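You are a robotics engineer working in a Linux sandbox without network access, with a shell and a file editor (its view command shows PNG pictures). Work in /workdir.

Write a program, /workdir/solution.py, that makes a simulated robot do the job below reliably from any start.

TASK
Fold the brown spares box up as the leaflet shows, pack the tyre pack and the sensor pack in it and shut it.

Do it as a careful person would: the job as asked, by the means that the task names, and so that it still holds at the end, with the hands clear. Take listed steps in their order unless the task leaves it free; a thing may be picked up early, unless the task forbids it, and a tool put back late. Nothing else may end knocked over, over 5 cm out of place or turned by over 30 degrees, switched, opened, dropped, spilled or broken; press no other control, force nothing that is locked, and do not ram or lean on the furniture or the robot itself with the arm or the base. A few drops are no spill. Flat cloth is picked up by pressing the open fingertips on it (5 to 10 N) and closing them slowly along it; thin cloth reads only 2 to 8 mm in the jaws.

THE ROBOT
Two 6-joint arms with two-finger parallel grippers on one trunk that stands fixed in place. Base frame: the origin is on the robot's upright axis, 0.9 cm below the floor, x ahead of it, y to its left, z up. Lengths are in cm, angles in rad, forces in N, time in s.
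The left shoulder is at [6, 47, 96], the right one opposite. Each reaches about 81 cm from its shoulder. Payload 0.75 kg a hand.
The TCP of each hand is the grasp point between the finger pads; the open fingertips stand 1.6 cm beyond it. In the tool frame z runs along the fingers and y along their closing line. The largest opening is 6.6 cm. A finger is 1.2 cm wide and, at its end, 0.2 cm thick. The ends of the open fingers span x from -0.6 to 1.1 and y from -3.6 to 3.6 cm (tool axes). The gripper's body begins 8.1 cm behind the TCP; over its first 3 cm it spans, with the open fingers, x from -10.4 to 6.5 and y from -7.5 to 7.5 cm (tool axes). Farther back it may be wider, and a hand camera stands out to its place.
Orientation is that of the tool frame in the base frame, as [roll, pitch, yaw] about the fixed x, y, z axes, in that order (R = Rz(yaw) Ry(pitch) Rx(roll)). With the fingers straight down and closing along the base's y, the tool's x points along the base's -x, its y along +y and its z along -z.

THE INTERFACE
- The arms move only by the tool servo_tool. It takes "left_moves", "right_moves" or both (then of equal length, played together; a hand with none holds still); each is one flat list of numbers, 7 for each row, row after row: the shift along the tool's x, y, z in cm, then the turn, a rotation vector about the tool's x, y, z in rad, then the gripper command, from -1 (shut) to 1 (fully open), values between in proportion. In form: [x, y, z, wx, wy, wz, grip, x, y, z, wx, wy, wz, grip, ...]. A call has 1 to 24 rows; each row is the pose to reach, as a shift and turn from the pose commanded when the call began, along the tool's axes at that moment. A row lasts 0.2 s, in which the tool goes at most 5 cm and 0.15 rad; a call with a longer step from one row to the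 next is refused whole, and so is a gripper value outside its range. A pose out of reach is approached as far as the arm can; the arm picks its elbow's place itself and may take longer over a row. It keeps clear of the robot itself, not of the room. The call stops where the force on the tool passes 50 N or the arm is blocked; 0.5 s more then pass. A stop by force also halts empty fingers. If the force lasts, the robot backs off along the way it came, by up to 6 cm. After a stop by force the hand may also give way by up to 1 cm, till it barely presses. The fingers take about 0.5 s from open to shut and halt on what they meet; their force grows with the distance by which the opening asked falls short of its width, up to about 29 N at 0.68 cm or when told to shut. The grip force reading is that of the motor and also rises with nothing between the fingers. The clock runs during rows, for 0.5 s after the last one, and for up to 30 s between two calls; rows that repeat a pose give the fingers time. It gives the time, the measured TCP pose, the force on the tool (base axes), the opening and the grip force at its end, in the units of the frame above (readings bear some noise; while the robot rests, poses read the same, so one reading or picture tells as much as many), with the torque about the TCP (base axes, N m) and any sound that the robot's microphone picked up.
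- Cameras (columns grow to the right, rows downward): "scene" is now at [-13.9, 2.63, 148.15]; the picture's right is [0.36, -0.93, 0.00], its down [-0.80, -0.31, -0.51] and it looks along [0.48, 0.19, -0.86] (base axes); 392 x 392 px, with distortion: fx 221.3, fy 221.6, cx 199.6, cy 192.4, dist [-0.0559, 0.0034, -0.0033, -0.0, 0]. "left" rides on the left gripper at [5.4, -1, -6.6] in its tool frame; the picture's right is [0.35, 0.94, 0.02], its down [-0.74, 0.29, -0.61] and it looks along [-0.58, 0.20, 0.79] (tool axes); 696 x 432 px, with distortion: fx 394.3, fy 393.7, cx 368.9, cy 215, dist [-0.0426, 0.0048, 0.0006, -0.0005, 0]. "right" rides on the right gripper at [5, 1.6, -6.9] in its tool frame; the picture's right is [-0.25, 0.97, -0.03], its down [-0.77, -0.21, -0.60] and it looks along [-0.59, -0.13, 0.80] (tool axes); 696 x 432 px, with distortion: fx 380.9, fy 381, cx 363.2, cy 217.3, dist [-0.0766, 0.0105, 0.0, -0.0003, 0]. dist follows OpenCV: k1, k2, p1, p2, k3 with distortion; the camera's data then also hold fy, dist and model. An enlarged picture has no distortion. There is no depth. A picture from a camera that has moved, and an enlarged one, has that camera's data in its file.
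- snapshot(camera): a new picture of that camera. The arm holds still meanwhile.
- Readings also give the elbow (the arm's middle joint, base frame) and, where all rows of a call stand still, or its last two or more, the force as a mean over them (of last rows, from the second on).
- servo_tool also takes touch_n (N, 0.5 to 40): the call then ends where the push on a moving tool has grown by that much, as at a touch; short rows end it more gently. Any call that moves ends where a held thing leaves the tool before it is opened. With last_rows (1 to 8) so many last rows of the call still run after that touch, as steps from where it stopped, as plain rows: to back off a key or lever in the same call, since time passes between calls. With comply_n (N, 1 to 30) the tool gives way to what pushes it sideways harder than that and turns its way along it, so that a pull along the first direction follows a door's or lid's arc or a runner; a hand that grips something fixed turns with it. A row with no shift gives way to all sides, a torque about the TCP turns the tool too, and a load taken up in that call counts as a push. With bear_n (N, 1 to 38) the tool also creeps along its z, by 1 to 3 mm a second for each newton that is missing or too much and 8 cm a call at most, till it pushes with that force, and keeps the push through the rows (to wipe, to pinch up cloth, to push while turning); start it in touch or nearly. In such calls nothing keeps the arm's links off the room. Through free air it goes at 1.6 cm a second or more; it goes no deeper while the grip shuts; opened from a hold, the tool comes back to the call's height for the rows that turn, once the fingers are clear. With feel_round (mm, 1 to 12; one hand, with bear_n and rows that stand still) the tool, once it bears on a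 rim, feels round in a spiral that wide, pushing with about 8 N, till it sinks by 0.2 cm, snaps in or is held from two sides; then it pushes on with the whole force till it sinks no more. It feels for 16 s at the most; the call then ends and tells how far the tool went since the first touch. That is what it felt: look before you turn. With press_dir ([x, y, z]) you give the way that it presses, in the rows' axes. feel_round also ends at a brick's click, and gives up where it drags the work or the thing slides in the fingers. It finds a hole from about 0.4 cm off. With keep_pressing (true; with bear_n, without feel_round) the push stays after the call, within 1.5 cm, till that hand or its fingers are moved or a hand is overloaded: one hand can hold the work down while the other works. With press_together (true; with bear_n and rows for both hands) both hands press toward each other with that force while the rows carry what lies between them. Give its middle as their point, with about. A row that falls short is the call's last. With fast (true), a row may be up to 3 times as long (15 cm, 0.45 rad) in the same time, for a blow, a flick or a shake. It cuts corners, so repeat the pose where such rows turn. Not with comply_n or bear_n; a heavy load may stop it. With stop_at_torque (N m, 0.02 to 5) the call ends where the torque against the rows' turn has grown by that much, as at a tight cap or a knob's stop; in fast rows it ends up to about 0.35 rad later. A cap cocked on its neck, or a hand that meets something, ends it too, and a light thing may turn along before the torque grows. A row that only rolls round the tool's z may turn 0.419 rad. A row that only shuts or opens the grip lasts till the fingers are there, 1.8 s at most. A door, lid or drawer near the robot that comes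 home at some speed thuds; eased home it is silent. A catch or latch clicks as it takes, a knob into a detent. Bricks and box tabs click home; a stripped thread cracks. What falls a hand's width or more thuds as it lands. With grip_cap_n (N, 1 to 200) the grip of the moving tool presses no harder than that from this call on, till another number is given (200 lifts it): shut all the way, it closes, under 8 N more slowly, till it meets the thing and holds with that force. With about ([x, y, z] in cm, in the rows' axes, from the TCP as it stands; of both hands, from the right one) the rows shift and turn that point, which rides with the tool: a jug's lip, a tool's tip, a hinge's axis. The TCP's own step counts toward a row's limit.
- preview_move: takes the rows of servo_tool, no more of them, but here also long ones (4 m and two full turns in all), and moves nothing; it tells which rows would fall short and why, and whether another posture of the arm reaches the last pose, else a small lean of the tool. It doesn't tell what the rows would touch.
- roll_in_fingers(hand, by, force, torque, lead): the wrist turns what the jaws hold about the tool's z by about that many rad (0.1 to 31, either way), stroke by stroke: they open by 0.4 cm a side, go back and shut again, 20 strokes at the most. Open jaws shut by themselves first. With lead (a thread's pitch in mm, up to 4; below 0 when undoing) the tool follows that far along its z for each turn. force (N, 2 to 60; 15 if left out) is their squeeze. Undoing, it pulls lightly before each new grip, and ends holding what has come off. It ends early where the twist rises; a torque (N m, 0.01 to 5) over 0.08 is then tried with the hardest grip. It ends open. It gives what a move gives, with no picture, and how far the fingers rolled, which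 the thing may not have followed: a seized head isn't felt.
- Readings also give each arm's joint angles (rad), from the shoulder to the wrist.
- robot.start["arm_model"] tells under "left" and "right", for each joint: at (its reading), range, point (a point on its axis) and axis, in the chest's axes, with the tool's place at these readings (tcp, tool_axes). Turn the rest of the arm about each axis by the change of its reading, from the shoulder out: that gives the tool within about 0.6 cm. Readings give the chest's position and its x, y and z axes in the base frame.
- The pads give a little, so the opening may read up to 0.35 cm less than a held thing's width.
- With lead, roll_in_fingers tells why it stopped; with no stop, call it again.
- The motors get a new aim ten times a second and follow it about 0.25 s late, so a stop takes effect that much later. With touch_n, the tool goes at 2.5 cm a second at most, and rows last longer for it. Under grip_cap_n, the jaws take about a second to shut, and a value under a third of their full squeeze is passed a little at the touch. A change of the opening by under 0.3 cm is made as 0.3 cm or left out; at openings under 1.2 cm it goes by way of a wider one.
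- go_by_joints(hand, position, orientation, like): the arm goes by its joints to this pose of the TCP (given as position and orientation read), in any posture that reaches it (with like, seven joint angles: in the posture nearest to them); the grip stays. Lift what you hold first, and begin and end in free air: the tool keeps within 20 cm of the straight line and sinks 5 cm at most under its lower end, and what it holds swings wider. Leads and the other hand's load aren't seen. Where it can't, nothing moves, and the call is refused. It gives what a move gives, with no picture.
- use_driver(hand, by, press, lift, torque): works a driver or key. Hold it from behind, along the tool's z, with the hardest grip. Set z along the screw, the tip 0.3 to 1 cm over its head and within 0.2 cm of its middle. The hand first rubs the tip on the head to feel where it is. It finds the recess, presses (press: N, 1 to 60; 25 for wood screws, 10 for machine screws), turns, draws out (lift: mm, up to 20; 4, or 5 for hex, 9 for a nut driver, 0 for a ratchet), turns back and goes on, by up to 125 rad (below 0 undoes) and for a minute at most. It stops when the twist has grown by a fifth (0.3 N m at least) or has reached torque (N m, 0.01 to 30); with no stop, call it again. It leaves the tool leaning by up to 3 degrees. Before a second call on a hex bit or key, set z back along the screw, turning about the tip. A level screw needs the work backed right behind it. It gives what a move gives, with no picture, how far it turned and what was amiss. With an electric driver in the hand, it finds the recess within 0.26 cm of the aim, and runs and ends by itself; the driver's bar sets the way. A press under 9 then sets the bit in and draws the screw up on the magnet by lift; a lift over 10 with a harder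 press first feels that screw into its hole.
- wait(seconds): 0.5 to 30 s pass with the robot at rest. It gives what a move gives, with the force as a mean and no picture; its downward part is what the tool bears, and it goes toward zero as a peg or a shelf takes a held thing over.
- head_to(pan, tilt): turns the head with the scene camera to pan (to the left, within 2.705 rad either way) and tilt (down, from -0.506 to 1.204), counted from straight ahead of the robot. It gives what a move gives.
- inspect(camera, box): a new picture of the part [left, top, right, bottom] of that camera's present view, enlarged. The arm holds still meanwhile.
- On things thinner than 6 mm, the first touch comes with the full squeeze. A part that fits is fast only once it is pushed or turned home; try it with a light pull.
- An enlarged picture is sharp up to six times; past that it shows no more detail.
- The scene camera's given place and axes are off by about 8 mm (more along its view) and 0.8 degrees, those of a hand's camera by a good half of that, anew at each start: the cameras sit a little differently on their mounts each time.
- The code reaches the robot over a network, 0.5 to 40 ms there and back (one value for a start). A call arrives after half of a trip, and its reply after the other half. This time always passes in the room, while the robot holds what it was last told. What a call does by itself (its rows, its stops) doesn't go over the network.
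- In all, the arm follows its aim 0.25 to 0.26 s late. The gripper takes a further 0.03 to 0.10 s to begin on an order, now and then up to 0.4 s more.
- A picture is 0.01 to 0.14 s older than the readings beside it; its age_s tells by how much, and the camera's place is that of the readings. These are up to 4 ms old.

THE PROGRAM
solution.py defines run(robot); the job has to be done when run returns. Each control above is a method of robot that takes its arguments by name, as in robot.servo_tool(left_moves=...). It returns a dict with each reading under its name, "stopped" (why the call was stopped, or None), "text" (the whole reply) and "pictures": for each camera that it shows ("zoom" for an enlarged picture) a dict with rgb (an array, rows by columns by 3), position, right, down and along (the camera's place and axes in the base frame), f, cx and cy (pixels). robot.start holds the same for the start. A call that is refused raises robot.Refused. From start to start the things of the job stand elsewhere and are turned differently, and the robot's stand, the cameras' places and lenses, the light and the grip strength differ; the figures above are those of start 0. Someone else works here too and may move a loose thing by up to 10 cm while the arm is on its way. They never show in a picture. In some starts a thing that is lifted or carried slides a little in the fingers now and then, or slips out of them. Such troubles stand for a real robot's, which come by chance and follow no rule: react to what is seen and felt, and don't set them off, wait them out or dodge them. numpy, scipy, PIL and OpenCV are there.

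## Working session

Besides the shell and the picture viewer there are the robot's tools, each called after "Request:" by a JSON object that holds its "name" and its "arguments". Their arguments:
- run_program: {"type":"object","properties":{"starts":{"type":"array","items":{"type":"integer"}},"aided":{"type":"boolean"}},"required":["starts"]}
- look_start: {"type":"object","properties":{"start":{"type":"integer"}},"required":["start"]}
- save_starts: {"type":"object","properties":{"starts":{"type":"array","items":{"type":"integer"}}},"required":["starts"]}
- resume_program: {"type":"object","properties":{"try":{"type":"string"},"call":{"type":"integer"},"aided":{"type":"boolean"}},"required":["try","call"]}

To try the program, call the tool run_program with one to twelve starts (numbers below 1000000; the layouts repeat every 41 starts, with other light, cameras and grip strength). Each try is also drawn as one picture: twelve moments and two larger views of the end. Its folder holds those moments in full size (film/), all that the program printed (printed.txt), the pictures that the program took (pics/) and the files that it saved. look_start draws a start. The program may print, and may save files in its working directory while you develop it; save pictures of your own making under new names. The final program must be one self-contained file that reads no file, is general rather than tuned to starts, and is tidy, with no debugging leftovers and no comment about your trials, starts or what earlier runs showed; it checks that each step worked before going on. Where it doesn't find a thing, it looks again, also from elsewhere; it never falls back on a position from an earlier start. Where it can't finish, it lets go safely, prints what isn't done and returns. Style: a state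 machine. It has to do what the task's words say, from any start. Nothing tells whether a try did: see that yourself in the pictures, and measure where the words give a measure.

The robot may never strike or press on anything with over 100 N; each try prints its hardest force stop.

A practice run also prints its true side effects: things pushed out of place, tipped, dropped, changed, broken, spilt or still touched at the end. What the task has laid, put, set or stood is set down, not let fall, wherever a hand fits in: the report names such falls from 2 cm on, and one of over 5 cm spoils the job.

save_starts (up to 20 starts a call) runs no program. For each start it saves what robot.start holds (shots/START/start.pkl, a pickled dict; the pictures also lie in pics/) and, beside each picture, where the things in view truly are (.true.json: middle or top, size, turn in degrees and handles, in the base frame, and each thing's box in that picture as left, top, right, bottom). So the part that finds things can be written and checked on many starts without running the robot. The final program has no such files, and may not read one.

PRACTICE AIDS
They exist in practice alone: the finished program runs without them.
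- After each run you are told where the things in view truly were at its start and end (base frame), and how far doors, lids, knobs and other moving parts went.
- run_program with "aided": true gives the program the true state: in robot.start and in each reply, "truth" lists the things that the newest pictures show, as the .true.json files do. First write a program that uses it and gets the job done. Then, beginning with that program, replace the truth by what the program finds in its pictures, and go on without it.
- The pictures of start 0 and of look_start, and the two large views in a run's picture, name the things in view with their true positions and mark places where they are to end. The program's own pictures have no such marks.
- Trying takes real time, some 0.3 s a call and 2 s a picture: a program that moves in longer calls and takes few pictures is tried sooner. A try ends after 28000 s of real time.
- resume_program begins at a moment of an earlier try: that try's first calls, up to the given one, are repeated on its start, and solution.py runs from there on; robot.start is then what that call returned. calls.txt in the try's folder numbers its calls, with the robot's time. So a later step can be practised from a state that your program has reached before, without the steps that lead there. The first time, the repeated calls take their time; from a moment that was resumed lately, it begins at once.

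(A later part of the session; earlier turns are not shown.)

```bash
cd /workdir; cat src/e_room.py src/f_rig.py src/g_calib.py
```

```text
# ---------------------------------------------------------------- the table and what stands on it

LEAFLET_HALF_WIDTH, LEAFLET_DEPTH, LEAFLET_HEIGHT, LEAFLET_LEAN = 21.0, 19.3, 26.5, 27.0
PACK_HEIGHT = 1.8
PACK_SIZES = {'sensor pack': (7.0, 4.5), 'tyre pack': (9.8, 5.0)}


def hull_of(points, tolerance=0.3):
    """The outline round points as seen from above, counterclockwise."""
    hull = cv2.convexHull(np.asarray(points, np.float32)[:, :2].copy())
    return cv2.approxPolyDP(hull, tolerance, True)[:, 0].astype(float)


def depth_inside(outline, points):
    edges = np.roll(outline, -1, 0) - outline
    inward = edges[:, ::-1] * (-1, 1) / norm(edges)[:, None]
    return (points[..., :2] @ inward.T - (outline * inward).sum(1)).min(-1)


@dataclass
class Room:
    """The table's height and outline, and the leaflet's frame at the middle of its foot."""
    height: float
    table: np.ndarray
    leaflet: Frame

    def off_leaflet(self, points):
        back, aside, _ = np.moveaxis(self.leaflet.local(points), -1, 0)
        up = points[..., 2] - self.height
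        return np.maximum.reduce([up * sind(LEAFLET_LEAN) - back * cosd(LEAFLET_LEAN),
                                  abs(aside) - LEAFLET_HALF_WIDTH, up - LEAFLET_HEIGHT,
                                  back - LEAFLET_DEPTH])

    def hand_margin(self, hand, tips, R):
        """How many cm a run of fingertip poses has to spare, in the arm's reach and in the room."""
        hull = tips[..., None, :] + HAND_HULL @ np.swapaxes(R, -1, -2)
        platform = np.maximum(hull[..., 0] - PLATFORM_EDGE, hull[..., 2] - PLATFORM_TOP - 2) - 0.3
        clear = np.minimum(np.minimum(platform, self.off_leaflet(hull) - 1).min(-1),
                           self.off_leaflet(tips) - 2)
        return np.minimum(posture_margins(hand, tips, R).max(0), clear.min(-1))


def find_leaflet(picture, height):
    def outline_at(place):
        slope = vec(sind(LEAFLET_LEAN), 0, cosd(LEAFLET_LEAN))
        edge = [(aside * EY, -slope) for aside in np.arange(-20, 20.1, 0.5)]
        edge += [(s * LEAFLET_HALF_WIDTH * EY + up * slope, s * EY)
                 for s in (-1, 1) for up in np.arange(1, 18, 0.5)]
        points, out = zip(*edge)
        return place(points), np.array(out) @ place.R.T

    blue = picture.rgb[..., 2].copy()
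    table = picture.read(blue, picture.project(level_grid((28, 60), (-30, 55), height, 2)))
    paleness = 0.3 * np.log(np.maximum(blue, np.percentile(table, 30)))
    place = Frame.level(62, 15, height, 0)
    for reach, swing in ((28, 40), (12, 6), (3, 4)):
        place = search_place(picture, paleness, outline_at, place, reach, swing)
    return place


def find_table(picture, height):
    """The outline of the green top, counterclockwise, as far as it is in view."""
    grid = level_grid((12, 90), (-80, 95), height, 0.5)
    redness = cv2.medianBlur(picture.read(picture.redness, picture.project(grid)), 5)
    seen = picture.shows(grid)
    middle = seen & (abs(grid[..., 0] - 45) < 18) & (abs(grid[..., 1] - 15) < 48)
    green = seen & (redness < np.percentile(redness[middle], 20) + 0.11)
    green = cv2.morphologyEx(green.astype(np.uint8), cv2.MORPH_OPEN, disc(2))
    _, blobs = cv2.connectedComponents(green)
    return hull_of(grid[(green > 0) & np.isin(blobs, blobs[middle])], 1.0)


def find_room(picture, blank):
    height = blank.place.p[2]
    table = find_table(picture, height)
    picture.cover(blank.rims()[0], 2)
    return Room(height, table, find_leaflet(picture, height))


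@dataclass(frozen=True)
class Pack:
    """A pack's frame under its middle, with x along its length, and its length and width."""
    place: Frame
    size: np.ndarray

    def corners(self):
        signs = np.array(list(itertools.product((-0.5, 0.5), (-0.5, 0.5), (0, 1))))
        return self.place(signs * (*self.size, PACK_HEIGHT))


def card_colour(picture, blank):
    """The redness and blueness of the card, as this picture's camera sees it."""
    points = blank.place(level_grid((-7, 8), (-18, 30), CARD, 1))
    pixels = picture.project(points)
    return [np.median(picture.read(image, pixels)[picture.shows(points)])
            for image in (picture.redness, picture.blueness)]


def pack_patches(picture, name, card):
    """The pixels of the few largest patches that have a pack's colour: orange or violet."""
    redness, blueness = picture.redness - card[0], picture.blueness - card[1]
    if name == 'tyre pack':
        mask = (redness > 0.17) & (redness - blueness > 0.7)
    else:
        mask = (blueness > 0.55) & (blueness - redness > 0.55) & (redness > -0.2)
    mask = cv2.morphologyEx(mask.astype(np.uint8), cv2.MORPH_OPEN, np.ones((2, 2)), anchor=(0, 0))
    mask = np.roll(mask, (1, 1), (0, 1))
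    patches = cv2.connectedComponents(cv2.dilate(mask, disc(6)))[1] * mask
    return [np.argwhere(patches == patch)[:, ::-1].astype(np.float32)
            for patch in 1 + np.argsort(-np.bincount(patches.ravel())[1:])[:3]]


def fit_pack(picture, patch, name, height):
    """The pack whose outline fits round a patch of pixels, or None."""
    ways = np.stack([cosd(np.arange(0, 360, 7.5)), sind(np.arange(0, 360, 7.5))])
    reach, usual = (patch @ ways).max(0) + 1, vec(*PACK_SIZES[name])
    middle = picture.on_level(patch, height + PACK_HEIGHT).mean(0)
    scale = norm(middle - picture.camera.p) / picture.focal[0]

    def pack_of(values):
        return Pack(Frame.level(values[0], values[1], height, values[2]), values[3:])

    def misses(values):
        shown = (picture.project(pack_of(values).corners()) @ ways).max(0)
        return np.r_[scale * (shown - reach), 0.3 * (values[3:] - usual)]

    fit = min((least_squares(misses, vec(*middle[:2], yaw, *usual), x_scale=(1, 1, 15, 1, 1))
               for yaw in range(0, 180, 45)), key=lambda fit: fit.cost)
    return pack_of(fit.x) if fit.cost < 3 and abs(fit.x[3:] - usual).max() < 1.8 else None


# ---------------------------------------------------------------- moving and looking

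FULL_OPENING = 6.6
FULL_GRIP = 200
ROWS_PER_CALL = 24


@dataclass(frozen=True)
class Fly:
    """A hand goes through free air to a key pose."""
    hand: str
    key: Key

    @property
    def paths(self):
        return {self.hand: [self.key]}


@dataclass(frozen=True)
class Move:
    """Hands follow key poses together, in rows of at most `stride` cm and `swing` degrees."""
    paths: dict
    stride: float = 1.5
    swing: float = 5.2
    still_rows: int = 1
    dwell: float = 0.0
    grip: float = FULL_GRIP
    carrying: bool = False


@dataclass(frozen=True)
class Check:
    """The job makes sure of something, by its method of this name, before the script goes on."""
    name: str
    paths: dict = field(default_factory=dict)


def move(hand, *keys, **manner):
    return Move({hand: keys}, **manner)


def keys_of(script, hand):
    return [key for step in script for key in step.paths.get(hand, ())]


def placed(script, frame):
    """A script whose key poses are given in a frame, taken to that frame's parent."""
    return [Fly(step.hand, step.key.placed(frame)) if isinstance(step, Fly) else
            replace(step, paths={hand: [key.placed(frame) for key in path]
                                 for hand, path in step.paths.items()}) for step in script]


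def parked(hand):
    return Key(vec(31, 50 * SIDE[hand], 98), attitude(0, 0))


class Rig:
    """The robot, with its arms and its cameras corrected as far as they are calibrated."""

    def __init__(self, robot):
        self.robot = robot
        self.arms = {hand: Arm(hand) for hand in SIDE}
        self.room = self.overview = self.readings = None
        self.scene_error = BASE
        self.card_colours = {}
        self.clicks = 0
        self.note(robot.start)

    def note(self, reply):
        if 'left_position' in reply:
            self.readings = reply
            for hand, arm in self.arms.items():
                arm.read_joints = np.delete(reply[f'{hand}_joint angles'], 2)
        self.clicks += sum(line.count('click') for line in re.findall('heard:.*', reply['text']))

    def call(self, control, **arguments):
        try:
            reply = getattr(self.robot, control)(**arguments)
        except self.robot.Refused as refusal:
            raise Trouble(f'{control} was refused: {refusal}') from None
        self.note(reply)
        return reply

    def tips(self, hand):
        """Where the fingertips are now."""
        tool = self.arms[hand].tool()
        return Key(tool(FINGERTIP), tool.R, max(self.readings[f'{hand}_width'], 0))

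    def flight_margin(self, hand, stations):
        """By how much a way in joint angles keeps clear, or at least as clear as its ends."""
        way = np.concatenate([np.linspace(a, b, 9) for a, b in zip(stations, stations[1:])])
        hull = np.array([links(hand, joints)[0](FINGERTIP + np.r_[HAND_HULL, [[0, 0, 0]]])
                         for joints in way + self.arms[hand].zero_errors])
        margins = (self.room.off_leaflet(hull).min(1) - 4,
                   hull[..., 2].min(1) - self.room.height - 10)
        return min(margin.min() - min(0, margin[0], margin[-1]) + 0.5 for margin in margins)

    def route(self, hand, goal):
        start = self.arms[hand].read_joints
        if self.room is None or self.flight_margin(hand, [start, goal]) > 0:
            return []
        bends = itertools.product((0, 0.15, -0.15), (0, -0.15, -0.3, -0.5), (0, 0.25, 0.5))
        for bend in sorted(bends, key=norm):
            station = np.clip((start + goal) / 2 + (*bend, 0, 0, 0), JOINT_LOW, JOINT_HIGH)
            if self.flight_margin(hand, [start, station, goal]) > 0:
                return [station]
        raise Trouble(f'the {hand} hand has no clear way')

    def fly(self, hand, key, keys_to_come=()):
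        arm = self.arms[hand]
        arm.choose_wrist([key, *keys_to_come])
        goal = arm.joints_for(key)
        for joints in [*self.route(hand, goal), goal]:
            arm.aimed_joints, arm.key = arm.read_joints, None
            tool = arm.command_for(key) if joints is goal else links(hand, joints)[0]
            reply = self.call('go_by_joints', hand=hand, position=tool.p.tolist(),
                              orientation=Rotation.from_matrix(tool.R).as_euler('xyz').tolist(),
                              like=np.insert(joints, 2, 0).tolist())
            if reply['stopped']:
                raise Trouble(reply['stopped'])
        arm.commanded, arm.key = tool, key.opened(self.tips(hand).opening)

    def take_over(self, hand):
        """Goes on from where the hand is, after a stop has dropped its last command."""
        arm = self.arms[hand]
        arm.commanded = links(hand, arm.read_joints)[0]
        if arm.key is None:
            arm.key, arm.aimed_joints = self.tips(hand), arm.read_joints

    def rows_for(self, step):
        """For each row, each moving hand's tool pose to ask for and its opening."""
        rows = []
        for index in range(max(map(len, step.paths.values()))):
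            legs = {hand: (self.arms[hand].key, path[min(index, len(path) - 1)])
                    for hand, path in step.paths.items()}
            count = max(1, *(int(np.ceil(max(
                norm(b.p - a.p) / step.stride, np.degrees(norm(rotvec(a.R.T @ b.R))) / step.swing,
                norm(b.push - a.push) / 6) - 1e-6)) for a, b in legs.values()))
            for part in np.arange(1, count + 1) / count:
                rows.append({})
                for hand, (a, b) in legs.items():
                    key, arm = a.toward(b, part), self.arms[hand]
                    push_change = (b.push - a.push) / count * (norm(b.p - a.p) < 0.01)
                    rows[-1][hand], arm.key = (arm.command_for(key, push_change), key.opening), b
        return rows + rows[-1:] * step.still_rows

    def eased(self, rows):
        """The rows, with more put in wherever one lies too far from the one before."""
        last, result = {hand: self.arms[hand].commanded for hand in rows[0]}, []
        for row in rows:
            changes = {hand: last[hand].change_to(tool) for hand, (tool, _) in row.items()}
            count = 1 + int(max(max(norm(c[:3]) / 4.5, norm(c[3:]) / 8.4) for c in changes.values()))
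            result += [{hand: (last[hand].nudged(changes[hand] * part / count), row[hand][1])
                        for hand in row} for part in range(1, count + 1)]
            last = {hand: tool for hand, (tool, _) in row.items()}
        return result

    def resumed(self, rows):
        """The rows to go on with after a stop, which has also eased a hand that only holds."""
        busy = {hand: (arm.commanded, arm.key.opening) for hand, arm in self.arms.items()
                if hand in rows[0] or not self.is_parked(hand)}
        for hand in busy:
            self.take_over(hand)
        return self.eased([{**busy, **row} for row in rows])

    def follow(self, step):
        rows = self.eased(self.rows_for(step))
        while rows:
            batch, moves = rows[:ROWS_PER_CALL], {}
            for hand in batch[0]:
                arm, numbers = self.arms[hand], []
                for tool, opening in (row[hand] for row in batch):
                    change = arm.commanded.change_to(tool)
                    numbers += [*change[:3], *np.radians(change[3:]),
                                np.clip(2 * opening / FULL_OPENING - 1, -1, 1)]
                moves[f'{hand}_moves'], arm.commanded = list(map(float, numbers)), batch[-1][hand][0]
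            stopped = self.call('servo_tool', grip_cap_n=step.grip, **moves)['stopped']
            if stopped and (step.carrying or 'held thing' not in stopped):
                raise Trouble(stopped)
            if stopped:
                at_row = re.search(r'row (\d+)', stopped)
                rows = self.resumed(rows[(int(at_row[1]) if at_row else len(batch)) - 1:])
            else:
                rows = rows[ROWS_PER_CALL:]
        if step.dwell:
            self.call('wait', seconds=float(np.clip(step.dwell, 0.5, 30)))

    def play(self, script, checker=None):
        for step in script:
            if isinstance(step, Check):
                getattr(checker, step.name)()
            elif isinstance(step, Fly):
                self.fly(step.hand, step.key, keys_of(script, step.hand))
            else:
                self.follow(step)

    def is_parked(self, hand):
        return norm(self.tips(hand).p - parked(hand).p) < 4

    def back_off(self, hand):
        """Eases the hand's push and its grip, and draws it out the way that its fingers point."""
        self.arms[hand].key = None
        self.take_over(hand)
        now = self.arms[hand].key
        gripping = now.opening > 0.15 and self.readings[f'{hand}_grasp_force'] > 2
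        loose = now.opened(min(now.opening + 1.5 * gripping, FULL_OPENING))
        for back, up in ((14, 0), (8, 4), (0, 10), (3, 3)):
            out = replace(loose, p=loose.p - back * loose.R[:, 2] + up * EZ)
            if self.room.hand_margin(hand, *stacked([out])) > 0:
                return self.follow(move(hand, loose, loose, loose, out))

    def cover_arms(self, picture):
        for hand, arm in self.arms.items():
            tool, points, _ = links(hand, arm.read_joints + arm.zero_errors)
            scale = picture.focal[0] / norm(tool.p - picture.camera.p)
            picture.cover(tool(FINGERTIP + np.r_[HAND_HULL, [[0, 3.6, 0], [0, -3.6, 0]]]), int(1.5 * scale))
            picture.cover(points[2:4], int(6 * scale))

    def park(self):
        for hand in SIDE:
            if not self.is_parked(hand):
                self.fly(hand, parked(hand))

    def look_around(self):
        self.overview = Picture(self.call('snapshot', camera='scene')['pictures']['scene'])
        self.overview.camera @= self.scene_error
        return self.overview

    def look_at(self, points, border):
        """An enlarged scene picture of the points, with a border in cm."""
        pixels = self.overview.project(np.concatenate(
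            [points + border * way for way in (EX, -EX, EY, -EY)]))
        size = self.overview.rgb.shape[0]
        half = min(np.ptp(pixels, axis=0).max(), size) / 2
        middle = np.clip((pixels.min(0) + pixels.max(0)) / 2, half, size - half)
        part = [int(edge) for edge in (*(middle - half), *(middle + half))]
        picture = Picture(self.call('inspect', camera='scene', box=part)['pictures']['zoom'])
        picture.camera @= self.scene_error
        return picture

    def look_from(self, hand):
        """A picture from a hand's camera with the fingers covered, and the camera's given mount."""
        picture = Picture(self.call('snapshot', camera=hand)['pictures'][hand])
        arm, half = self.arms[hand], self.tips(hand).opening / 2
        mount = links(hand, arm.read_joints)[0].inverse() @ picture.camera
        picture.camera = (arm.tool() @ mount).nudged(arm.camera_error)
        tip, middle, root = (list(itertools.product(width, (half, outside), [depth]))
                             for width, outside, depth in (((-0.6, 1.1), half + 0.3, 1.6),
                                                           ((-1.6, 2.0), half + 2.4, -3.4),
                                                           ((-2.0, 2.4), 0.6 * half + 4, -5)))
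        for side, corners in itertools.product((1, -1), (tip + middle, middle + root)):
            picture.cover(arm.tool()(corners * vec(1, side, 1)), 18)
        return picture, mount


# ---------------------------------------------------------------- calibration on the flat blank

VIEWS_PER_HAND = 10
ERROR_SPREAD = vec(1.5, 1.5, 1.5, 3, 3, 3, 0.4, 0.4, 0.6, 0.5, 0.5, 0.5)
POSE_SCATTER = vec(0.04, 0.04, 0.04, 0.1, 0.1, 0.1)


@dataclass
class Sighting:
    """A hand's camera as the blank shows it to stand, in the box frame, at the read joints."""
    hand: str
    joints: np.ndarray
    mount: Frame
    camera: Frame
    weight: np.ndarray


def viewpoints(hand, mount, place, room):
    """Safe poses that show the blank and tell the most about the arm's errors, as a short tour."""
    options = []
    for along, aside, tilt, roll, distance in itertools.product(
            (-14, -7, 0, 10, 22), (-35, -15, 0, 35), (5, 28, 50, 65), range(-150, 151, 50), (21, 28)):
        target = place(vec(0, along, 0))
        R = attitude(bearing(target - shoulder(hand)) + aside, tilt) @ turn(EZ, roll)
        gaze = R @ mount.R[:, 2]
        eye = target - distance * gaze
        key = Key(eye + R @ (FINGERTIP - mount.p), R)
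        hull = np.r_[key.p + HAND_HULL @ R.T, [key.p]]
        if (gaze[2] < -0.62 and hull[:, 2].min() > room.height + 8 and key.p[0] > 24
                and room.off_leaflet(hull).min() > 6 and room.hand_margin(hand, *stacked([key])) > 2
                and posture_margins(hand, *stacked([key]))[0] > 2.5):
            joints = solve_arm(hand, key.p, R)[0]
            _, points, axes = links(hand, joints)
            by_joint = np.r_[np.radians(np.cross(axes, eye - points)).T, axes.T]
            effect = np.c_[by_joint, np.kron(np.eye(2), R @ mount.R), np.eye(6)[:, [0, 1, 2, 5]]]
            options.append((key, joints, effect / POSE_SCATTER[:, None]))
    if len(options) < VIEWS_PER_HAND:
        raise Trouble(f'the {hand} hand cannot look at the blank')
    known, chosen = np.diag(np.r_[ERROR_SPREAD, 3, 3, 3, 3] ** -2.0), []
    for _ in range(VIEWS_PER_HAND):
        gains = np.linalg.slogdet([known + effect.T @ effect for *_, effect in options])[1]
        chosen.append(options.pop(gains.argmax()))
        known = known + chosen[-1][2].T @ chosen[-1][2]
    return [key for key, joints, _ in sorted(chosen, key=lambda option: option[1][5])]


def sight_blank(rig, hand, box):
    picture, mount = rig.look_from(hand)
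    agreement, information = locate_camera(picture, box)
    if agreement < 0.6:
        raise Trouble('the blank is not clear in the picture')
    rig.card_colours[hand] = card_colour(picture, box)
    spread = 4 * np.linalg.inv(information) + np.diag(POSE_SCATTER ** 2)
    return Sighting(hand, rig.arms[hand].read_joints, mount, box.place.inverse() @ picture.camera,
                    np.linalg.cholesky(np.linalg.inv(spread)).T)


def adjust(sightings, place):
    """The arms' errors and the blank's place that explain the sightings, and each one's misfit."""
    def unpack(values):
        return (dict(zip(SIDE, values[4:].reshape(2, 12))),
                place.nudged(vec(*values[:3], 0, 0, values[3])))

    def misses(values):
        errors, blank = unpack(values)
        return np.array([s.weight @ (blank @ s.camera).change_to(
            (links(s.hand, s.joints + np.radians(errors[s.hand][:6]))[0] @ s.mount)
            .nudged(errors[s.hand][6:])) for s in sightings])

    spread = np.r_[5, 5, 5, 5, ERROR_SPREAD, ERROR_SPREAD]
    fit = least_squares(lambda values: np.r_[misses(values).ravel(), values / spread], np.zeros(28))
    return *unpack(fit.x), np.sqrt((misses(fit.x) ** 2).mean(1))


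def calibrate_arms(rig, box):
    """Finds the errors of the arms' joints and cameras, and gives the blank's true place."""
    sightings = []
    for hand in SIDE:
        rig.play([Fly(hand, parked(hand)), move(hand, parked(hand).opened(FULL_OPENING))])
        for key in viewpoints(hand, rig.look_from(hand)[1], box.place, rig.room):
            try:
                rig.fly(hand, key)
                rig.call('wait', seconds=0.5)
                sightings.append(sight_blank(rig, hand, box))
            except Trouble as trouble:
                print(f'one view is left out: {trouble}')
        rig.park()
    while min(sum(s.hand == hand for s in sightings) for hand in SIDE) >= 6:
        errors, place, misfits = adjust(sightings, box.place)
        if misfits.max() < 2.5:
            for hand, arm in rig.arms.items():
                arm.zero_errors, arm.camera_error = np.radians(errors[hand][:6]), errors[hand][6:]
            return box.at(place)
        del sightings[misfits.argmax()]
    raise Trouble('the views of the blank disagree')
```

```bash
cd /workdir; cat src/h_scripts.py
```

```text
# ---------------------------------------------------------------- the hand work, in the box frame

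HOVER = 10.0
UNMOVED = Check('check_box_unmoved')


def finger(point, R, opening, toward, push=(0, 0, 0)):
    """The key pose that has the finger on the `toward` side of the jaws at this point."""
    return Key(vec(*point) - np.sign(R[:, 1] @ toward) * R[:, 1] * opening / 2, R, opening, vec(*push))


def frontward(angle):
    return vec(0, -cosd(angle), sind(angle))


def backward(angle):
    return vec(0, cosd(angle), sind(angle))


def come_down(hand, key):
    """To a key pose from above, the last bit slowly; its push begins once the hand is there."""
    return [Fly(hand, key.raised_to(HOVER)),
            move(hand, key.raised_to(key.p[2] + 1.3), stride=2, still_rows=0),
            move(hand, key.opened(key.opening), key, stride=0.6)]


def go_up(hand, key):
    return [move(hand, key.opened(key.opening), key.raised_to(HOVER), stride=2)]


def hold_key(hand, across, along, tilt, force, heading=80, opening=0.0, bank=0):
    """Fingertips that press the card onto the table."""
    R = attitude(-heading * SIDE[hand], tilt, bank)
    return Key(vec(across, along, CARD + tip_drop(R)), R, opening, -force * EZ)


def braced(hand, keys, hold, **manner):
    """A move whose level push the other hand meets, so that the card under it doesn't slide."""
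    keys = list(keys)
    return Move({hand: keys, OTHER[hand]: [hold.pushing(*-0.6 * key.push[:2], hold.push[2])
                                           for key in keys]}, **manner)


def sprung_back(angle):
    """About where a fresh crease comes to rest after it was folded this far."""
    return 0.58 * (angle - 15)


def lid_scripts(angles, top=70, dwell=4, first_lift=28, force=7):
    """Raises the lid by the flap's edge, where the long lever lets a finger's friction suffice.

    With the lid raised, the jaws can get round every other panel.
    """
    length = LID_LENGTH + FLAP_WIDTH

    def at(point, lean, push=(0, 0, 0), opening=FULL_OPENING):
        return finger(vec(0, LID_HINGE, 0) + point, attitude(0, 0, -lean), opening, EY, push)

    def beyond(gap, height, lean=9, push=(0, 0, 0)):
        return at((0, length + gap, height), lean, push)

    def on_edge(angle):
        return at((length - 0.015 * angle) * backward(angle) + 0.05 * EZ, 9 - 0.8 * angle,
                  -force * backward(angle))

    def under_edge(angle):
        below = min(1.4, length * sind(angle) - 0.3)
        return at(length * backward(angle) - below * vec(0, 0.36, 1), 20, (0, -1.5, 0.5),
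                  np.interp(angle, (15, 40), (FULL_OPENING, 2.5)))

    now = angles['lid']
    if now < 4.5:
        now, down = sprung_back(first_lift), (0, 0, -7)
        start = beyond(0.6, HOVER)
        approach = [move('left', beyond(0.6, 1), stride=2, still_rows=0),
                    move('left', beyond(0.5, 0.05), beyond(0.5, 0.05, push=down), stride=0.3)]
        lift = [*(beyond(0, 0.05, push=(0, -part * force, -6)) for part in (0.4, 0.8, 1.2, 1.2)),
                *map(on_edge, np.linspace(0, first_lift, 15)), beyond(1, 10, 0), beyond(1, 3, 20)]
    else:
        start, approach, lift = beyond(1.5, HOVER + 3, 20), [], [beyond(1.5, HOVER, 20)]
    for tilt in (30, 40):
        hold = hold_key('right', 0, 11.3, tilt, 20, 90)
        yield [*come_down('right', hold), Fly('left', start), UNMOVED, *approach,
               braced('left', lift, hold, stride=1),
               move('left', beyond(1, max(length * sind(now) - 2, 0.4), 20),
                    *map(under_edge, np.linspace(now - 2, top, 12)), dwell=dwell),
               move('left', *map(under_edge, np.linspace(top, sprung_back(top), 4)),
                    beyond(2, HOVER, 20), beyond(2, HOVER + 7), stride=2),
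               *go_up('right', hold)]


def on_lid(wall, lid, reach, inside=0.0):
    """A point `reach` along the lid and `inside` off its middle, for the back wall's and lid's angles."""
    return (vec(0, HALF_BASE, CARD / 2) + WALL_HEIGHT * backward(wall)
            + reach * backward(wall + lid) + inside * backward(wall + lid + 90))


def jaws_on(hand, point, angle, opening=0.0, back=0.0):
    """Jaws round a panel that rises by the angle toward the hand's end of the blank, clear of the table."""
    p = point + back * vec(0, SIDE[hand] * cosd(angle), sind(angle))
    p[2] = max(p[2], 0.6 + 0.42 * opening)
    slope = max(angle, 47 - 4.8 * p[2])
    return Key(p, attitude(0, 0, SIDE[hand] * (slope - 90)), opening)


def go_round(hand, point, angle, depth):
    """Brings the open jaws over a raised panel's edge, to a point that lies `depth` within it."""
    outside = jaws_on(hand, point, angle, 4.5, depth + 2)
    above = outside.raised_to(max(outside.p[2] + 2, HOVER))
    return [Fly(hand, above), move(hand, above, above, outside, jaws_on(hand, point, angle, 4.5))]


def tipping_script(hold, lid, pivot, axis, top, pitch=27):
    """Breaks the crease of a panel that the right hand holds flat: the left turns the rest, by the lid."""
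    def handle(tip, opening=0.0, back=0.0):
        return jaws_on('left', on_lid(0, pitch, LID_LENGTH - 2), pitch, opening, back).placed(
            Frame.hinged(pivot + CARD / 2 * EZ, axis, tip))

    eased = sprung_back(top) + 8
    return [*come_down('right', hold), UNMOVED,
            *go_round('left', on_lid(0, lid, LID_LENGTH - 2), lid, FLAP_WIDTH + 2),
            move('left', handle(0, 1.3), handle(0), still_rows=3),
            move('left', *map(handle, np.linspace(0, top, 12)), dwell=4),
            move('left', *map(handle, np.linspace(top, eased, 4))),
            *go_up('right', hold),
            move('left', *map(handle, np.linspace(eased, 0, 6)), *[handle(0, 4)] * 3,
                 handle(0, 4, FLAP_WIDTH + 5))]


def side_lift_scripts(side, angles):
    s = ACROSS[side]
    for heading, tilt in itertools.product((90, 75, 105), (30, 42)):
        hold = hold_key('right', 11.4 * s, -4, tilt, 18, heading, bank=10 * s)
        yield tipping_script(hold, angles['lid'], HALF_BASE * s * EX, s * EY, 62)


def front_lift_scripts(angles):
    for pitch in (27, 20):
        yield tipping_script(hold_key('right', 0, -11.7, 35, 18, 90), angles['lid'], -HALF_BASE * EY, EX,
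                             45, pitch)


def press_lid(hand, hold, lid):
    """The steps that press the raised lid flat, and those that let it up again."""
    arc = [replace(hold.opened(hold.opening), p=Frame.hinged(LID_HINGE * EY, EX, angle)(hold.p))
           for angle in np.linspace(lid + 20, 0, 5)]
    return ([Fly(hand, arc[0].raised_to(HOVER)), UNMOVED, move(hand, *arc, hold)],
            [move(hand, *arc[::-1], arc[0].raised_to(HOVER))])


def crease_moves(hand, hold, s, hinge, along, twist, tilt, width, now, top, dwell):
    """Folds a raised panel over a crease that runs along v, with the pad of the outer finger."""
    h = SIDE[hand]
    R = attitude(-h * (90 - s * twist), tilt, -s * h * (5 + twist / 4))

    def at(out, up, inward=0.0, lift=0.0):
        return finger((s * (hinge + out), along, up + tip_drop(R)), R, FULL_OPENING, s * EX,
                      (-s * inward, 0, lift))

    def on_face(angle, push):
        out, up = vec(cosd(angle), sind(angle)) * (width if angle < 90 else width - 1.35)
        up = max(0.25 + up - 0.15 * cosd(angle) - 1.35 * (angle < 90), 0.3)
        return at(out + 0.15 * sind(angle), up, push * sind(max(angle, 90)), push * cosd(max(angle, 60)))

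    def beside(angle):
        return at(width * cosd(angle) + 2.2, max(width * sind(angle) - 1.35, 0.4))

    rest = sprung_back(top)
    return [Fly(hand, beside(now).raised_to(HOVER + 3)),
            move(hand, beside(now).raised_to(HOVER), beside(now)),
            braced(hand, (on_face(angle, 3.5 + 3 * (angle > 130)) for angle in np.linspace(now - 3, top, 20)),
                   hold, dwell=dwell),
            move(hand, *(on_face(angle, 2) for angle in np.linspace(top, rest, 5)),
                 beside(rest), beside(rest).raised_to(HOVER))]


def side_scripts(side, angles, top=152, dwell=12):
    s = ACROSS[side]
    for twist, tilt, hand in itertools.product((0, 12, 24), (33, 42), ('right', 'left')):
        hold = hold_key(OTHER[hand], -4 * s, -1.5 * SIDE[hand], 32, 21, 90)
        yield [*come_down(OTHER[hand], hold), UNMOVED,
               *crease_moves(hand, hold, s, HALF_BASE, 2.5 * SIDE[hand], twist, tilt, SIDE_HEIGHT,
                             angles[f'{side} side'], top, dwell),
               *go_up(OTHER[hand], hold)]


def wing_scripts(side, angles, top=158, dwell=8):
    s = ACROSS[side]
    for twist, (tilt, hold_tilt) in itertools.product((0, 12, 24), ((32, 31), (24, 40))):
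        hold = hold_key('right', -4 * s, 17, hold_tilt, 22)
        down, up = press_lid('right', hold, angles['lid'])
        yield [*down, *crease_moves('left', hold, s, HALF_LID, 22, twist, tilt, WING_WIDTH,
                                    angles[f'{side} wing'], top, dwell), *up]


def flap_scripts(angles, top=112, dwell=0.5):
    """Clamps the flap by its faces and turns it over."""
    def on_flap(lid, fold):
        return on_lid(0, lid, LID_LENGTH) + 1.2 * backward(lid + fold), lid + fold

    def clamping(fold, opening=0.0, back=0.0):
        return jaws_on('left', *on_flap(24, fold), opening, back)

    now, rest = angles['flap'], sprung_back(top)
    yield held_by_front([
        *go_round('left', *on_flap(angles['lid'], now), FLAP_WIDTH - 1),
        move('left', clamping(now, 2.5), clamping(now, 1.3), clamping(now), still_rows=3),
        move('left', *map(clamping, np.linspace(now, top, 8)), dwell=dwell),
        move('left', clamping((top + rest) / 2), clamping(rest), *[clamping(rest, 3)] * 3,
             clamping(rest, 3, 7))])


def ear_scripts(side, end, angles, top=150, dwell=8):
    """A finger swings an ear in, round the standing side's end.

    It leans so that its tip always leads: a push higher up would tip the side and jam the ear.
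    """
    s, e, side_angle = ACROSS[side], ALONG[end], angles[f'{side} side']
    hand = 'left' if end == 'back' else 'right'
    inward = vec(-s * sind(side_angle), 0, cosd(side_angle))
    hinge = vec(s * (HALF_BASE + cosd(side_angle)), e * EAR_HINGE, 0.2 + sind(side_angle))
    start = min(angles[f'{side} {end} ear'], 75) - 12
    for twist, (tilt, hold_tilt) in itertools.product((0, 12, 24), ((35, 34), (41, 41))):
        def at(angle, gap, opening, force=0.0):
            behind = sind(angle) * e * EY - cosd(angle) * inward
            lead = np.interp(angle, (50, 100, 125, 150), (8 + twist / 4, 0, -12, -27))
            return finger(hinge + 5 * (cosd(angle) * e * EY + sind(angle) * inward) + gap * behind,
                          attitude(-e * (90 - s * twist), tilt, -s * e * lead), opening, s * EX,
                          -force * behind)

        hold, first = hold_key(OTHER[hand], 0, -2.8 * e, hold_tilt, 15), at(start, 0.8, 5)
        yield [*come_down(OTHER[hand], hold), Fly(hand, first.raised_to(HOVER)), UNMOVED,
               move(hand, first.raised_to(8), first.raised_to(7), first, still_rows=0),
               move(hand, *(at(angle, 0.4, np.interp(angle, (60, 90, 105, 125), (5, 2.5, 2.5, 0)), 1.2)
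                            for angle in np.linspace(start, top, 16)), dwell=dwell),
               move(hand, *(at(angle, 0.8, 0) for angle in np.linspace(top - 10, 60, 6)),
                    at(60, 1, 0).raised_to(HOVER)),
               *go_up(OTHER[hand], hold)]


def on_front(wall, top_crease, inner_crease, reach, gap=0.0):
    """A point on the inner wall, `gap` off its outer face, for these angles of the front's creases."""
    inner = wall + top_crease + inner_crease
    return (vec(0, -HALF_BASE, CARD / 2) + WALL_HEIGHT * frontward(wall)
            + WALL_TOP * frontward(wall + top_crease) + reach * frontward(inner)
            + gap * frontward(inner - 90))


def on_front_wall(wall, reach, gap=0.0):
    return vec(0, -HALF_BASE, CARD / 2) + reach * frontward(wall) + gap * frontward(wall - 90)


def front_finger(point, push=(0, 0, 0), lean=8, opening=FULL_OPENING):
    """Jaws that close along v, with the finger nearer the front at this point."""
    return finger(point, attitude(0, 0, lean), opening, -EY, push)


def spanning(front, back, push=(0, 0, 0)):
    """Jaws that close along v, with a fingertip at each of two points."""
    span = vec(*back) - front
    return front_finger(front, push, bearing(span[1:]), norm(span))


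def front_scripts(angles, wall_top=66, top=118):
    """Clamps the inner wall and the wall top in the jaws, and breaks the two creases below them."""
    def on_top(wall, fold):
        return on_front_wall(wall, WALL_HEIGHT) + 0.2 * frontward(wall + fold), wall + fold

    def clamping(wall, fold, opening=0.0, back=0.0):
        return jaws_on('right', *on_top(wall, fold), opening, back)

    fold = angles['wall top'] + angles['inner wall']
    stations = [*np.linspace((42, fold), (wall_top, 40), 6), *np.linspace((wall_top, 40), (10, top), 8)]
    for tilt in (25, 35):
        hold = hold_key('left', 0, 11.5, tilt, 18, 90, 5)
        yield [*come_down('left', hold), UNMOVED,
               *go_round('right', *on_top(angles['front wall'], fold), INNER_WALL + 1),
               move('right', *(clamping(42, fold, opening) for opening in (3, 1.3, 0)), still_rows=3),
               move('right', *(clamping(*station) for station in stations), dwell=4),
               move('right', clamping(20, 90), clamping(32, 62), *[clamping(32, 62, 3)] * 3,
                    clamping(32, 62, 3, 9)),
               *go_up('left', hold)]


def roll_scripts(angles):
    """Stands the front wall up with one finger and rolls the inner wall over with the other."""
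    def wedge(point, lean, push=(0, 0, 0)):
        return front_finger(point, push, lean, 0)

    def raising(angle, lean, opening, reach):
        return front_finger(on_front_wall(angle, reach, 0.25), 4 * frontward(angle + 90), lean, opening)

    def rolling(angle, along, push, reach=2.8):
        top_crease = min(0.9 * angle, 88)
        return spanning((0, along, 2.7), on_front(87, top_crease, angle - top_crease, reach, 0.2),
                        (0, *push))

    pinch = wedge((0, -8.3, 1.2), -3)
    keys = [rolling(75, -9.1, (3, -0.5)), rolling(103, -9.1, (2, -2)), rolling(50, -9.05, (4, 0)),
            rolling(75, -9.1, (3, -0.5)), rolling(90, -9.1, (3, -1.5)),
            rolling(105, -9.1, (2, -2), 3), rolling(120, -9.2, (1.5, -2.5), 3.2),
            spanning((0, -9.2, 2.5), (0, -5.2, 2.7), (0, 1, -3)),
            spanning((0, -9.3, 1.6), (0, -5.9, 1.3), (0, 1, -4)),
            spanning((0, -9.2, 1.4), (0, -6.8, 1.2), (0, 0, -2)),
            spanning((0, -9.1, 1.3), (0, -7.6, 1.2)), pinch]
    moves = [
        Fly('right', wedge((0, -20, HOVER), 42)), UNMOVED,
        move('right', wedge((0, -19, 8), 42), wedge((0, -17, 2), 42)),
        move('right', wedge((0, -16, 0.9), 42), wedge((0, -13.8, 0.8), 42, (0, 1, 1))),
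        move('right', *(wedge(on_front_wall(angle, 5.05 - 0.03 * angle), 39.5 + 0.22 * angle,
                              3 * frontward(angle + 90)) for angle in range(16, 67, 10))),
        move('right', *(raising(66, 54, opening, 3) for opening in range(1, 6))),
        move('right', raising(76, 54, 5, 2.8), raising(85, 52, 5, 2.6)),
        *(move('right', key) for key in keys),
        *locking()]
    for tilt in (40, 44):
        hold = hold_key('left', 0, 2.3, tilt, 22)
        yield [*come_down('left', hold), *moves, *go_up('left', hold)]


def astride_front(height, opening, tilt=0):
    return Key(vec(0, -8.3, height), attitude(0, tilt), opening)


def locking(grip=10, force=26):
    """Pinches the rolled wall together, then slides down it to seat the tabs in their slots."""
    high, down = astride_front(2.6, 0), (0, 0, -force)
    return [move('right', astride_front(1.2, 0), still_rows=4),
            move('right', astride_front(1.2, 1.8), astride_front(2.6, 1.8)),
            move('right', high, still_rows=6, grip=grip),
            move('right', high.pushing(*down), astride_front(1.5, 0).pushing(*down), stride=0.3, grip=grip),
            move('right', high, astride_front(2.6, 3), still_rows=3, grip=grip),
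            move('right', astride_front(HOVER, 3), stride=2)]


def lock_scripts(angles):
    yield [Fly('right', astride_front(HOVER, 5)), UNMOVED,
           move('right', astride_front(HOVER, 5), astride_front(1.2, 5)),
           move('right', *(astride_front(1.2, opening) for opening in (4, 3, 2, 1))), *locking()]


def take_front(height, tilt=0):
    return [Fly('right', astride_front(HOVER, 3.5, tilt)), UNMOVED,
            move('right', astride_front(HOVER, 3.5, tilt), astride_front(height, 3.5, tilt)),
            move('right', astride_front(height, 0, tilt), still_rows=3), Check('check_wall_held')]


def leave_front(key):
    return [move('right', key, *[key.opened(3)] * 3, key.opened(3).raised_to(HOVER), stride=2)]


def held_by_front(moves):
    hold = astride_front(2, 0)
    return [*take_front(2), move('right', hold.pushing(0, 3, -10)), *moves, *leave_front(hold)]


def from_behind(point, tilt, opening=0.0):
    return Key(vec(*point), attitude(-90, tilt), opening)


def back_wall_scripts(angles, dwell=15):
    """Reaches under the lid and stands the back wall upright, to crease it."""
    def under(wall, bend, reach, tilt):
        return from_behind(on_lid(wall, min(angles['lid'], 35) + bend, reach, -0.4), tilt)

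    way_up = [under(*station) for station in (
        (0, 0, 12, 60), (5, 10, 9, 70), (18, 18, 5.5, 76), (35, 18, 3, 72), (55, 14, 1.5, 68),
        (75, 8, 0.3, 66))]
    yield held_by_front([
        Fly('left', from_behind((0, 40, 17), 40)),
        move('left', from_behind((0, 37, 8), 45), from_behind((0, 33, 2), 52), stride=2.5),
        move('left', *way_up, from_behind((0, 8.7, 4.6), 65), stride=2, swing=7, dwell=dwell),
        move('left', from_behind((0, 12, 4.6), 68), from_behind((0, 23, 8.5), 85),
             from_behind((0, 31, 12), 70), from_behind((0, 33, 20), 45), stride=2, swing=7)])


def shut_scripts(angles):
    """One hand brings the lid over; the other, astride the flap's crease, tucks the flap in."""
    def pushing_lid(wall, lid, tilt):
        return from_behind(on_lid(wall, max(lid, min(angles['lid'], 40)), 7.1 + lid / 80, -0.35), tilt)

    def on_top(lid):
        return on_lid(90, lid, 12.8, -0.15)

    def tucking(lid, flap, push=(0, 0, 0), above=0.0):
        on_flap = (on_lid(90, lid, LID_LENGTH) + 2.7 * backward(90 + lid + flap)
                   + 0.15 * backward(lid + flap))
        return spanning(on_flap + above * EZ, on_top(lid) + above * EZ, push)

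    def from_front(along, height, tilt, opening, heading=90):
        return Key(vec(0, along, height), attitude(heading, tilt), opening)

    back_stop = from_behind((0, 9, 4.3), 65, 6)
    home = spanning((0, -10.2, 5.7), on_top(89.5), (0, 0, -3))
    yield [
        Fly('right', from_front(-14, HOVER, 45, 0)), Fly('left', from_behind((0, 34, 20), 45)), UNMOVED,
        move('right', from_front(-11, 4.3, 65, 6), from_front(-9, 4.3, 65, 6), stride=2.5, swing=7),
        move('left', from_behind((0, 32, 12), 70), from_behind((0, 23, 8.5), 85),
             *(pushing_lid(*station) for station in
               ((40, 0, 88), (55, 5, 88), (65, 8, 86), (75, 11, 84), (85, 14, 80))), stride=2, swing=7),
        move('left', *(pushing_lid(90, lid, np.interp(lid, (0, 50, 90), (80, 70, 46)))
                       for lid in (20, 30, 40, 50, 56, 62))),
        move('right', from_front(-13, 5, 60, 5.6), from_front(-14, 16, 25, 5.6, 60),
             tucking(60, 55, above=3.5), stride=2.5, swing=7),
        move('right', tucking(60, 55), tucking(65, 55), tucking(69, 55, (0, 0, -1))),
        move('left', from_behind((0, 4, 11), 65), from_behind((0, 12, 10), 65, 5),
             from_behind((0, 11, 4.3), 65, 6), back_stop),
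        Move({'right': [tucking(69, 70, (0, 1, -1)), tucking(69, 85, (0, 1, -1)),
                        tucking(69, 104, (0, 2.5, -1))], 'left': [back_stop.pushing(0, -2, 0)]}),
        *(move('right', tucking(lid, 103, (0, 2.5, -1))) for lid in (73, 76, 78.5)),
        move('right', spanning((0, -9.3, 6.6), on_top(79.5), (0, 0, -2)),
             spanning((0, -10, 6.3), on_top(85), (0, 0, -3)), home, dwell=5),
        move('left', from_behind((0, 13, 5), 65, 6), from_behind((0, 16, HOVER), 55, 6)),
        *go_up('right', home)]


# ---------------------------------------------------------------- moving things, in the base frame

PACK_GRIP = 6
PACK_SEATS = {'sensor pack': 3.4, 'tyre pack': -2.9}


def way_between(start, end, count):
    change = start.change_to(end)
    return [start.nudged(part * change) for part in np.linspace(0, 1, count)]


def blank_slide_scripts(box, goal, force=14):
    """The open fingertips of one hand press on the base and take the blank along."""
    along = 0 if any(box.angles[f'{side} back ear'] > 20 for side in ACROSS) else 6
    for hand, heading, tilt in itertools.product(SIDE, (80, 100, 55), (15, 30, 42)):
        press = hold_key(hand, 0, along, tilt, force, heading, FULL_OPENING)
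        keys = [press.placed(place) for place in way_between(box.place, goal, 6)]
        travel = keys[-1].p - keys[0].p
        push = press.push + 0.3 * force * travel / max(norm(travel), 2)
        yield [*placed(come_down(hand, press), box.place), UNMOVED,
               move(hand, *(key.pushing(*push) for key in keys), stride=1, swing=2),
               *placed(go_up(hand, press), goal)]


def tray_slide_scripts(box, goal):
    for tilt in (0, 15, -15):
        hold = astride_front(3, 0, tilt)
        yield [*placed(take_front(3, tilt), box.place),
               move('right', *map(hold.placed, way_between(box.place, goal, 6)), stride=1, swing=2),
               *placed(leave_front(hold), goal)]


def pack_slide_scripts(pack, spot):
    """Two fingertips push a pack along the table."""
    way = Frame(pack.place.p, turn(EZ, bearing(spot - pack.place.p)))
    start, end = way.local(pack.corners())[:, 0].min() - 2.5, way.local(spot)[0] - 3.5
    for aside, hand, tilt, heading in itertools.product(
            (0, 30, -30, 55, -55), ('right', 'left'), (10, 28, 43), (0, 180)):
        first, last = (Key(vec(reach, 0, 1), attitude(heading + aside, tilt), 3.2) for reach in (start, end))
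        yield placed([*come_down(hand, first), move(hand, last, stride=1),
                      *go_up(hand, replace(last, p=last.p - EX))], way)


def packing_scripts(pack, seat):
    """Takes a pack across its width, carries it low and sets it down on its seat in the box."""
    for tilt, taken, laid in ((22, 0, 90), (22, 180, 90), (10, 0, 90), (10, 180, 90),
                              (0, 0, -90), (0, 180, -90)):
        def on_table(height, opening=0.0):
            return Key(vec(0, 0, height), attitude(taken, tilt), opening).placed(pack.place)

        def in_box(height, opening=0.0):
            return Key(vec(0, 0, height), attitude(laid, tilt), opening).placed(seat)

        loose = pack.size[1] + 1
        yield [Fly('right', on_table(HOVER)), move('right', on_table(4.5, FULL_OPENING), stride=2),
               Check('check_pack_unmoved'), move('right', on_table(0.55, FULL_OPENING), stride=1),
               move('right', on_table(0.55), still_rows=7, grip=PACK_GRIP), Check('check_pack_held'),
               move('right', on_table(2), stride=1, grip=PACK_GRIP, carrying=True),
               move('right', on_table(7.4), in_box(7.4), stride=3, swing=8, grip=PACK_GRIP, carrying=True),
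               move('right', in_box(0.85), grip=PACK_GRIP, carrying=True),
               move('right', *[in_box(0.85, loose)] * 3, in_box(HOVER, loose), stride=2)]
```

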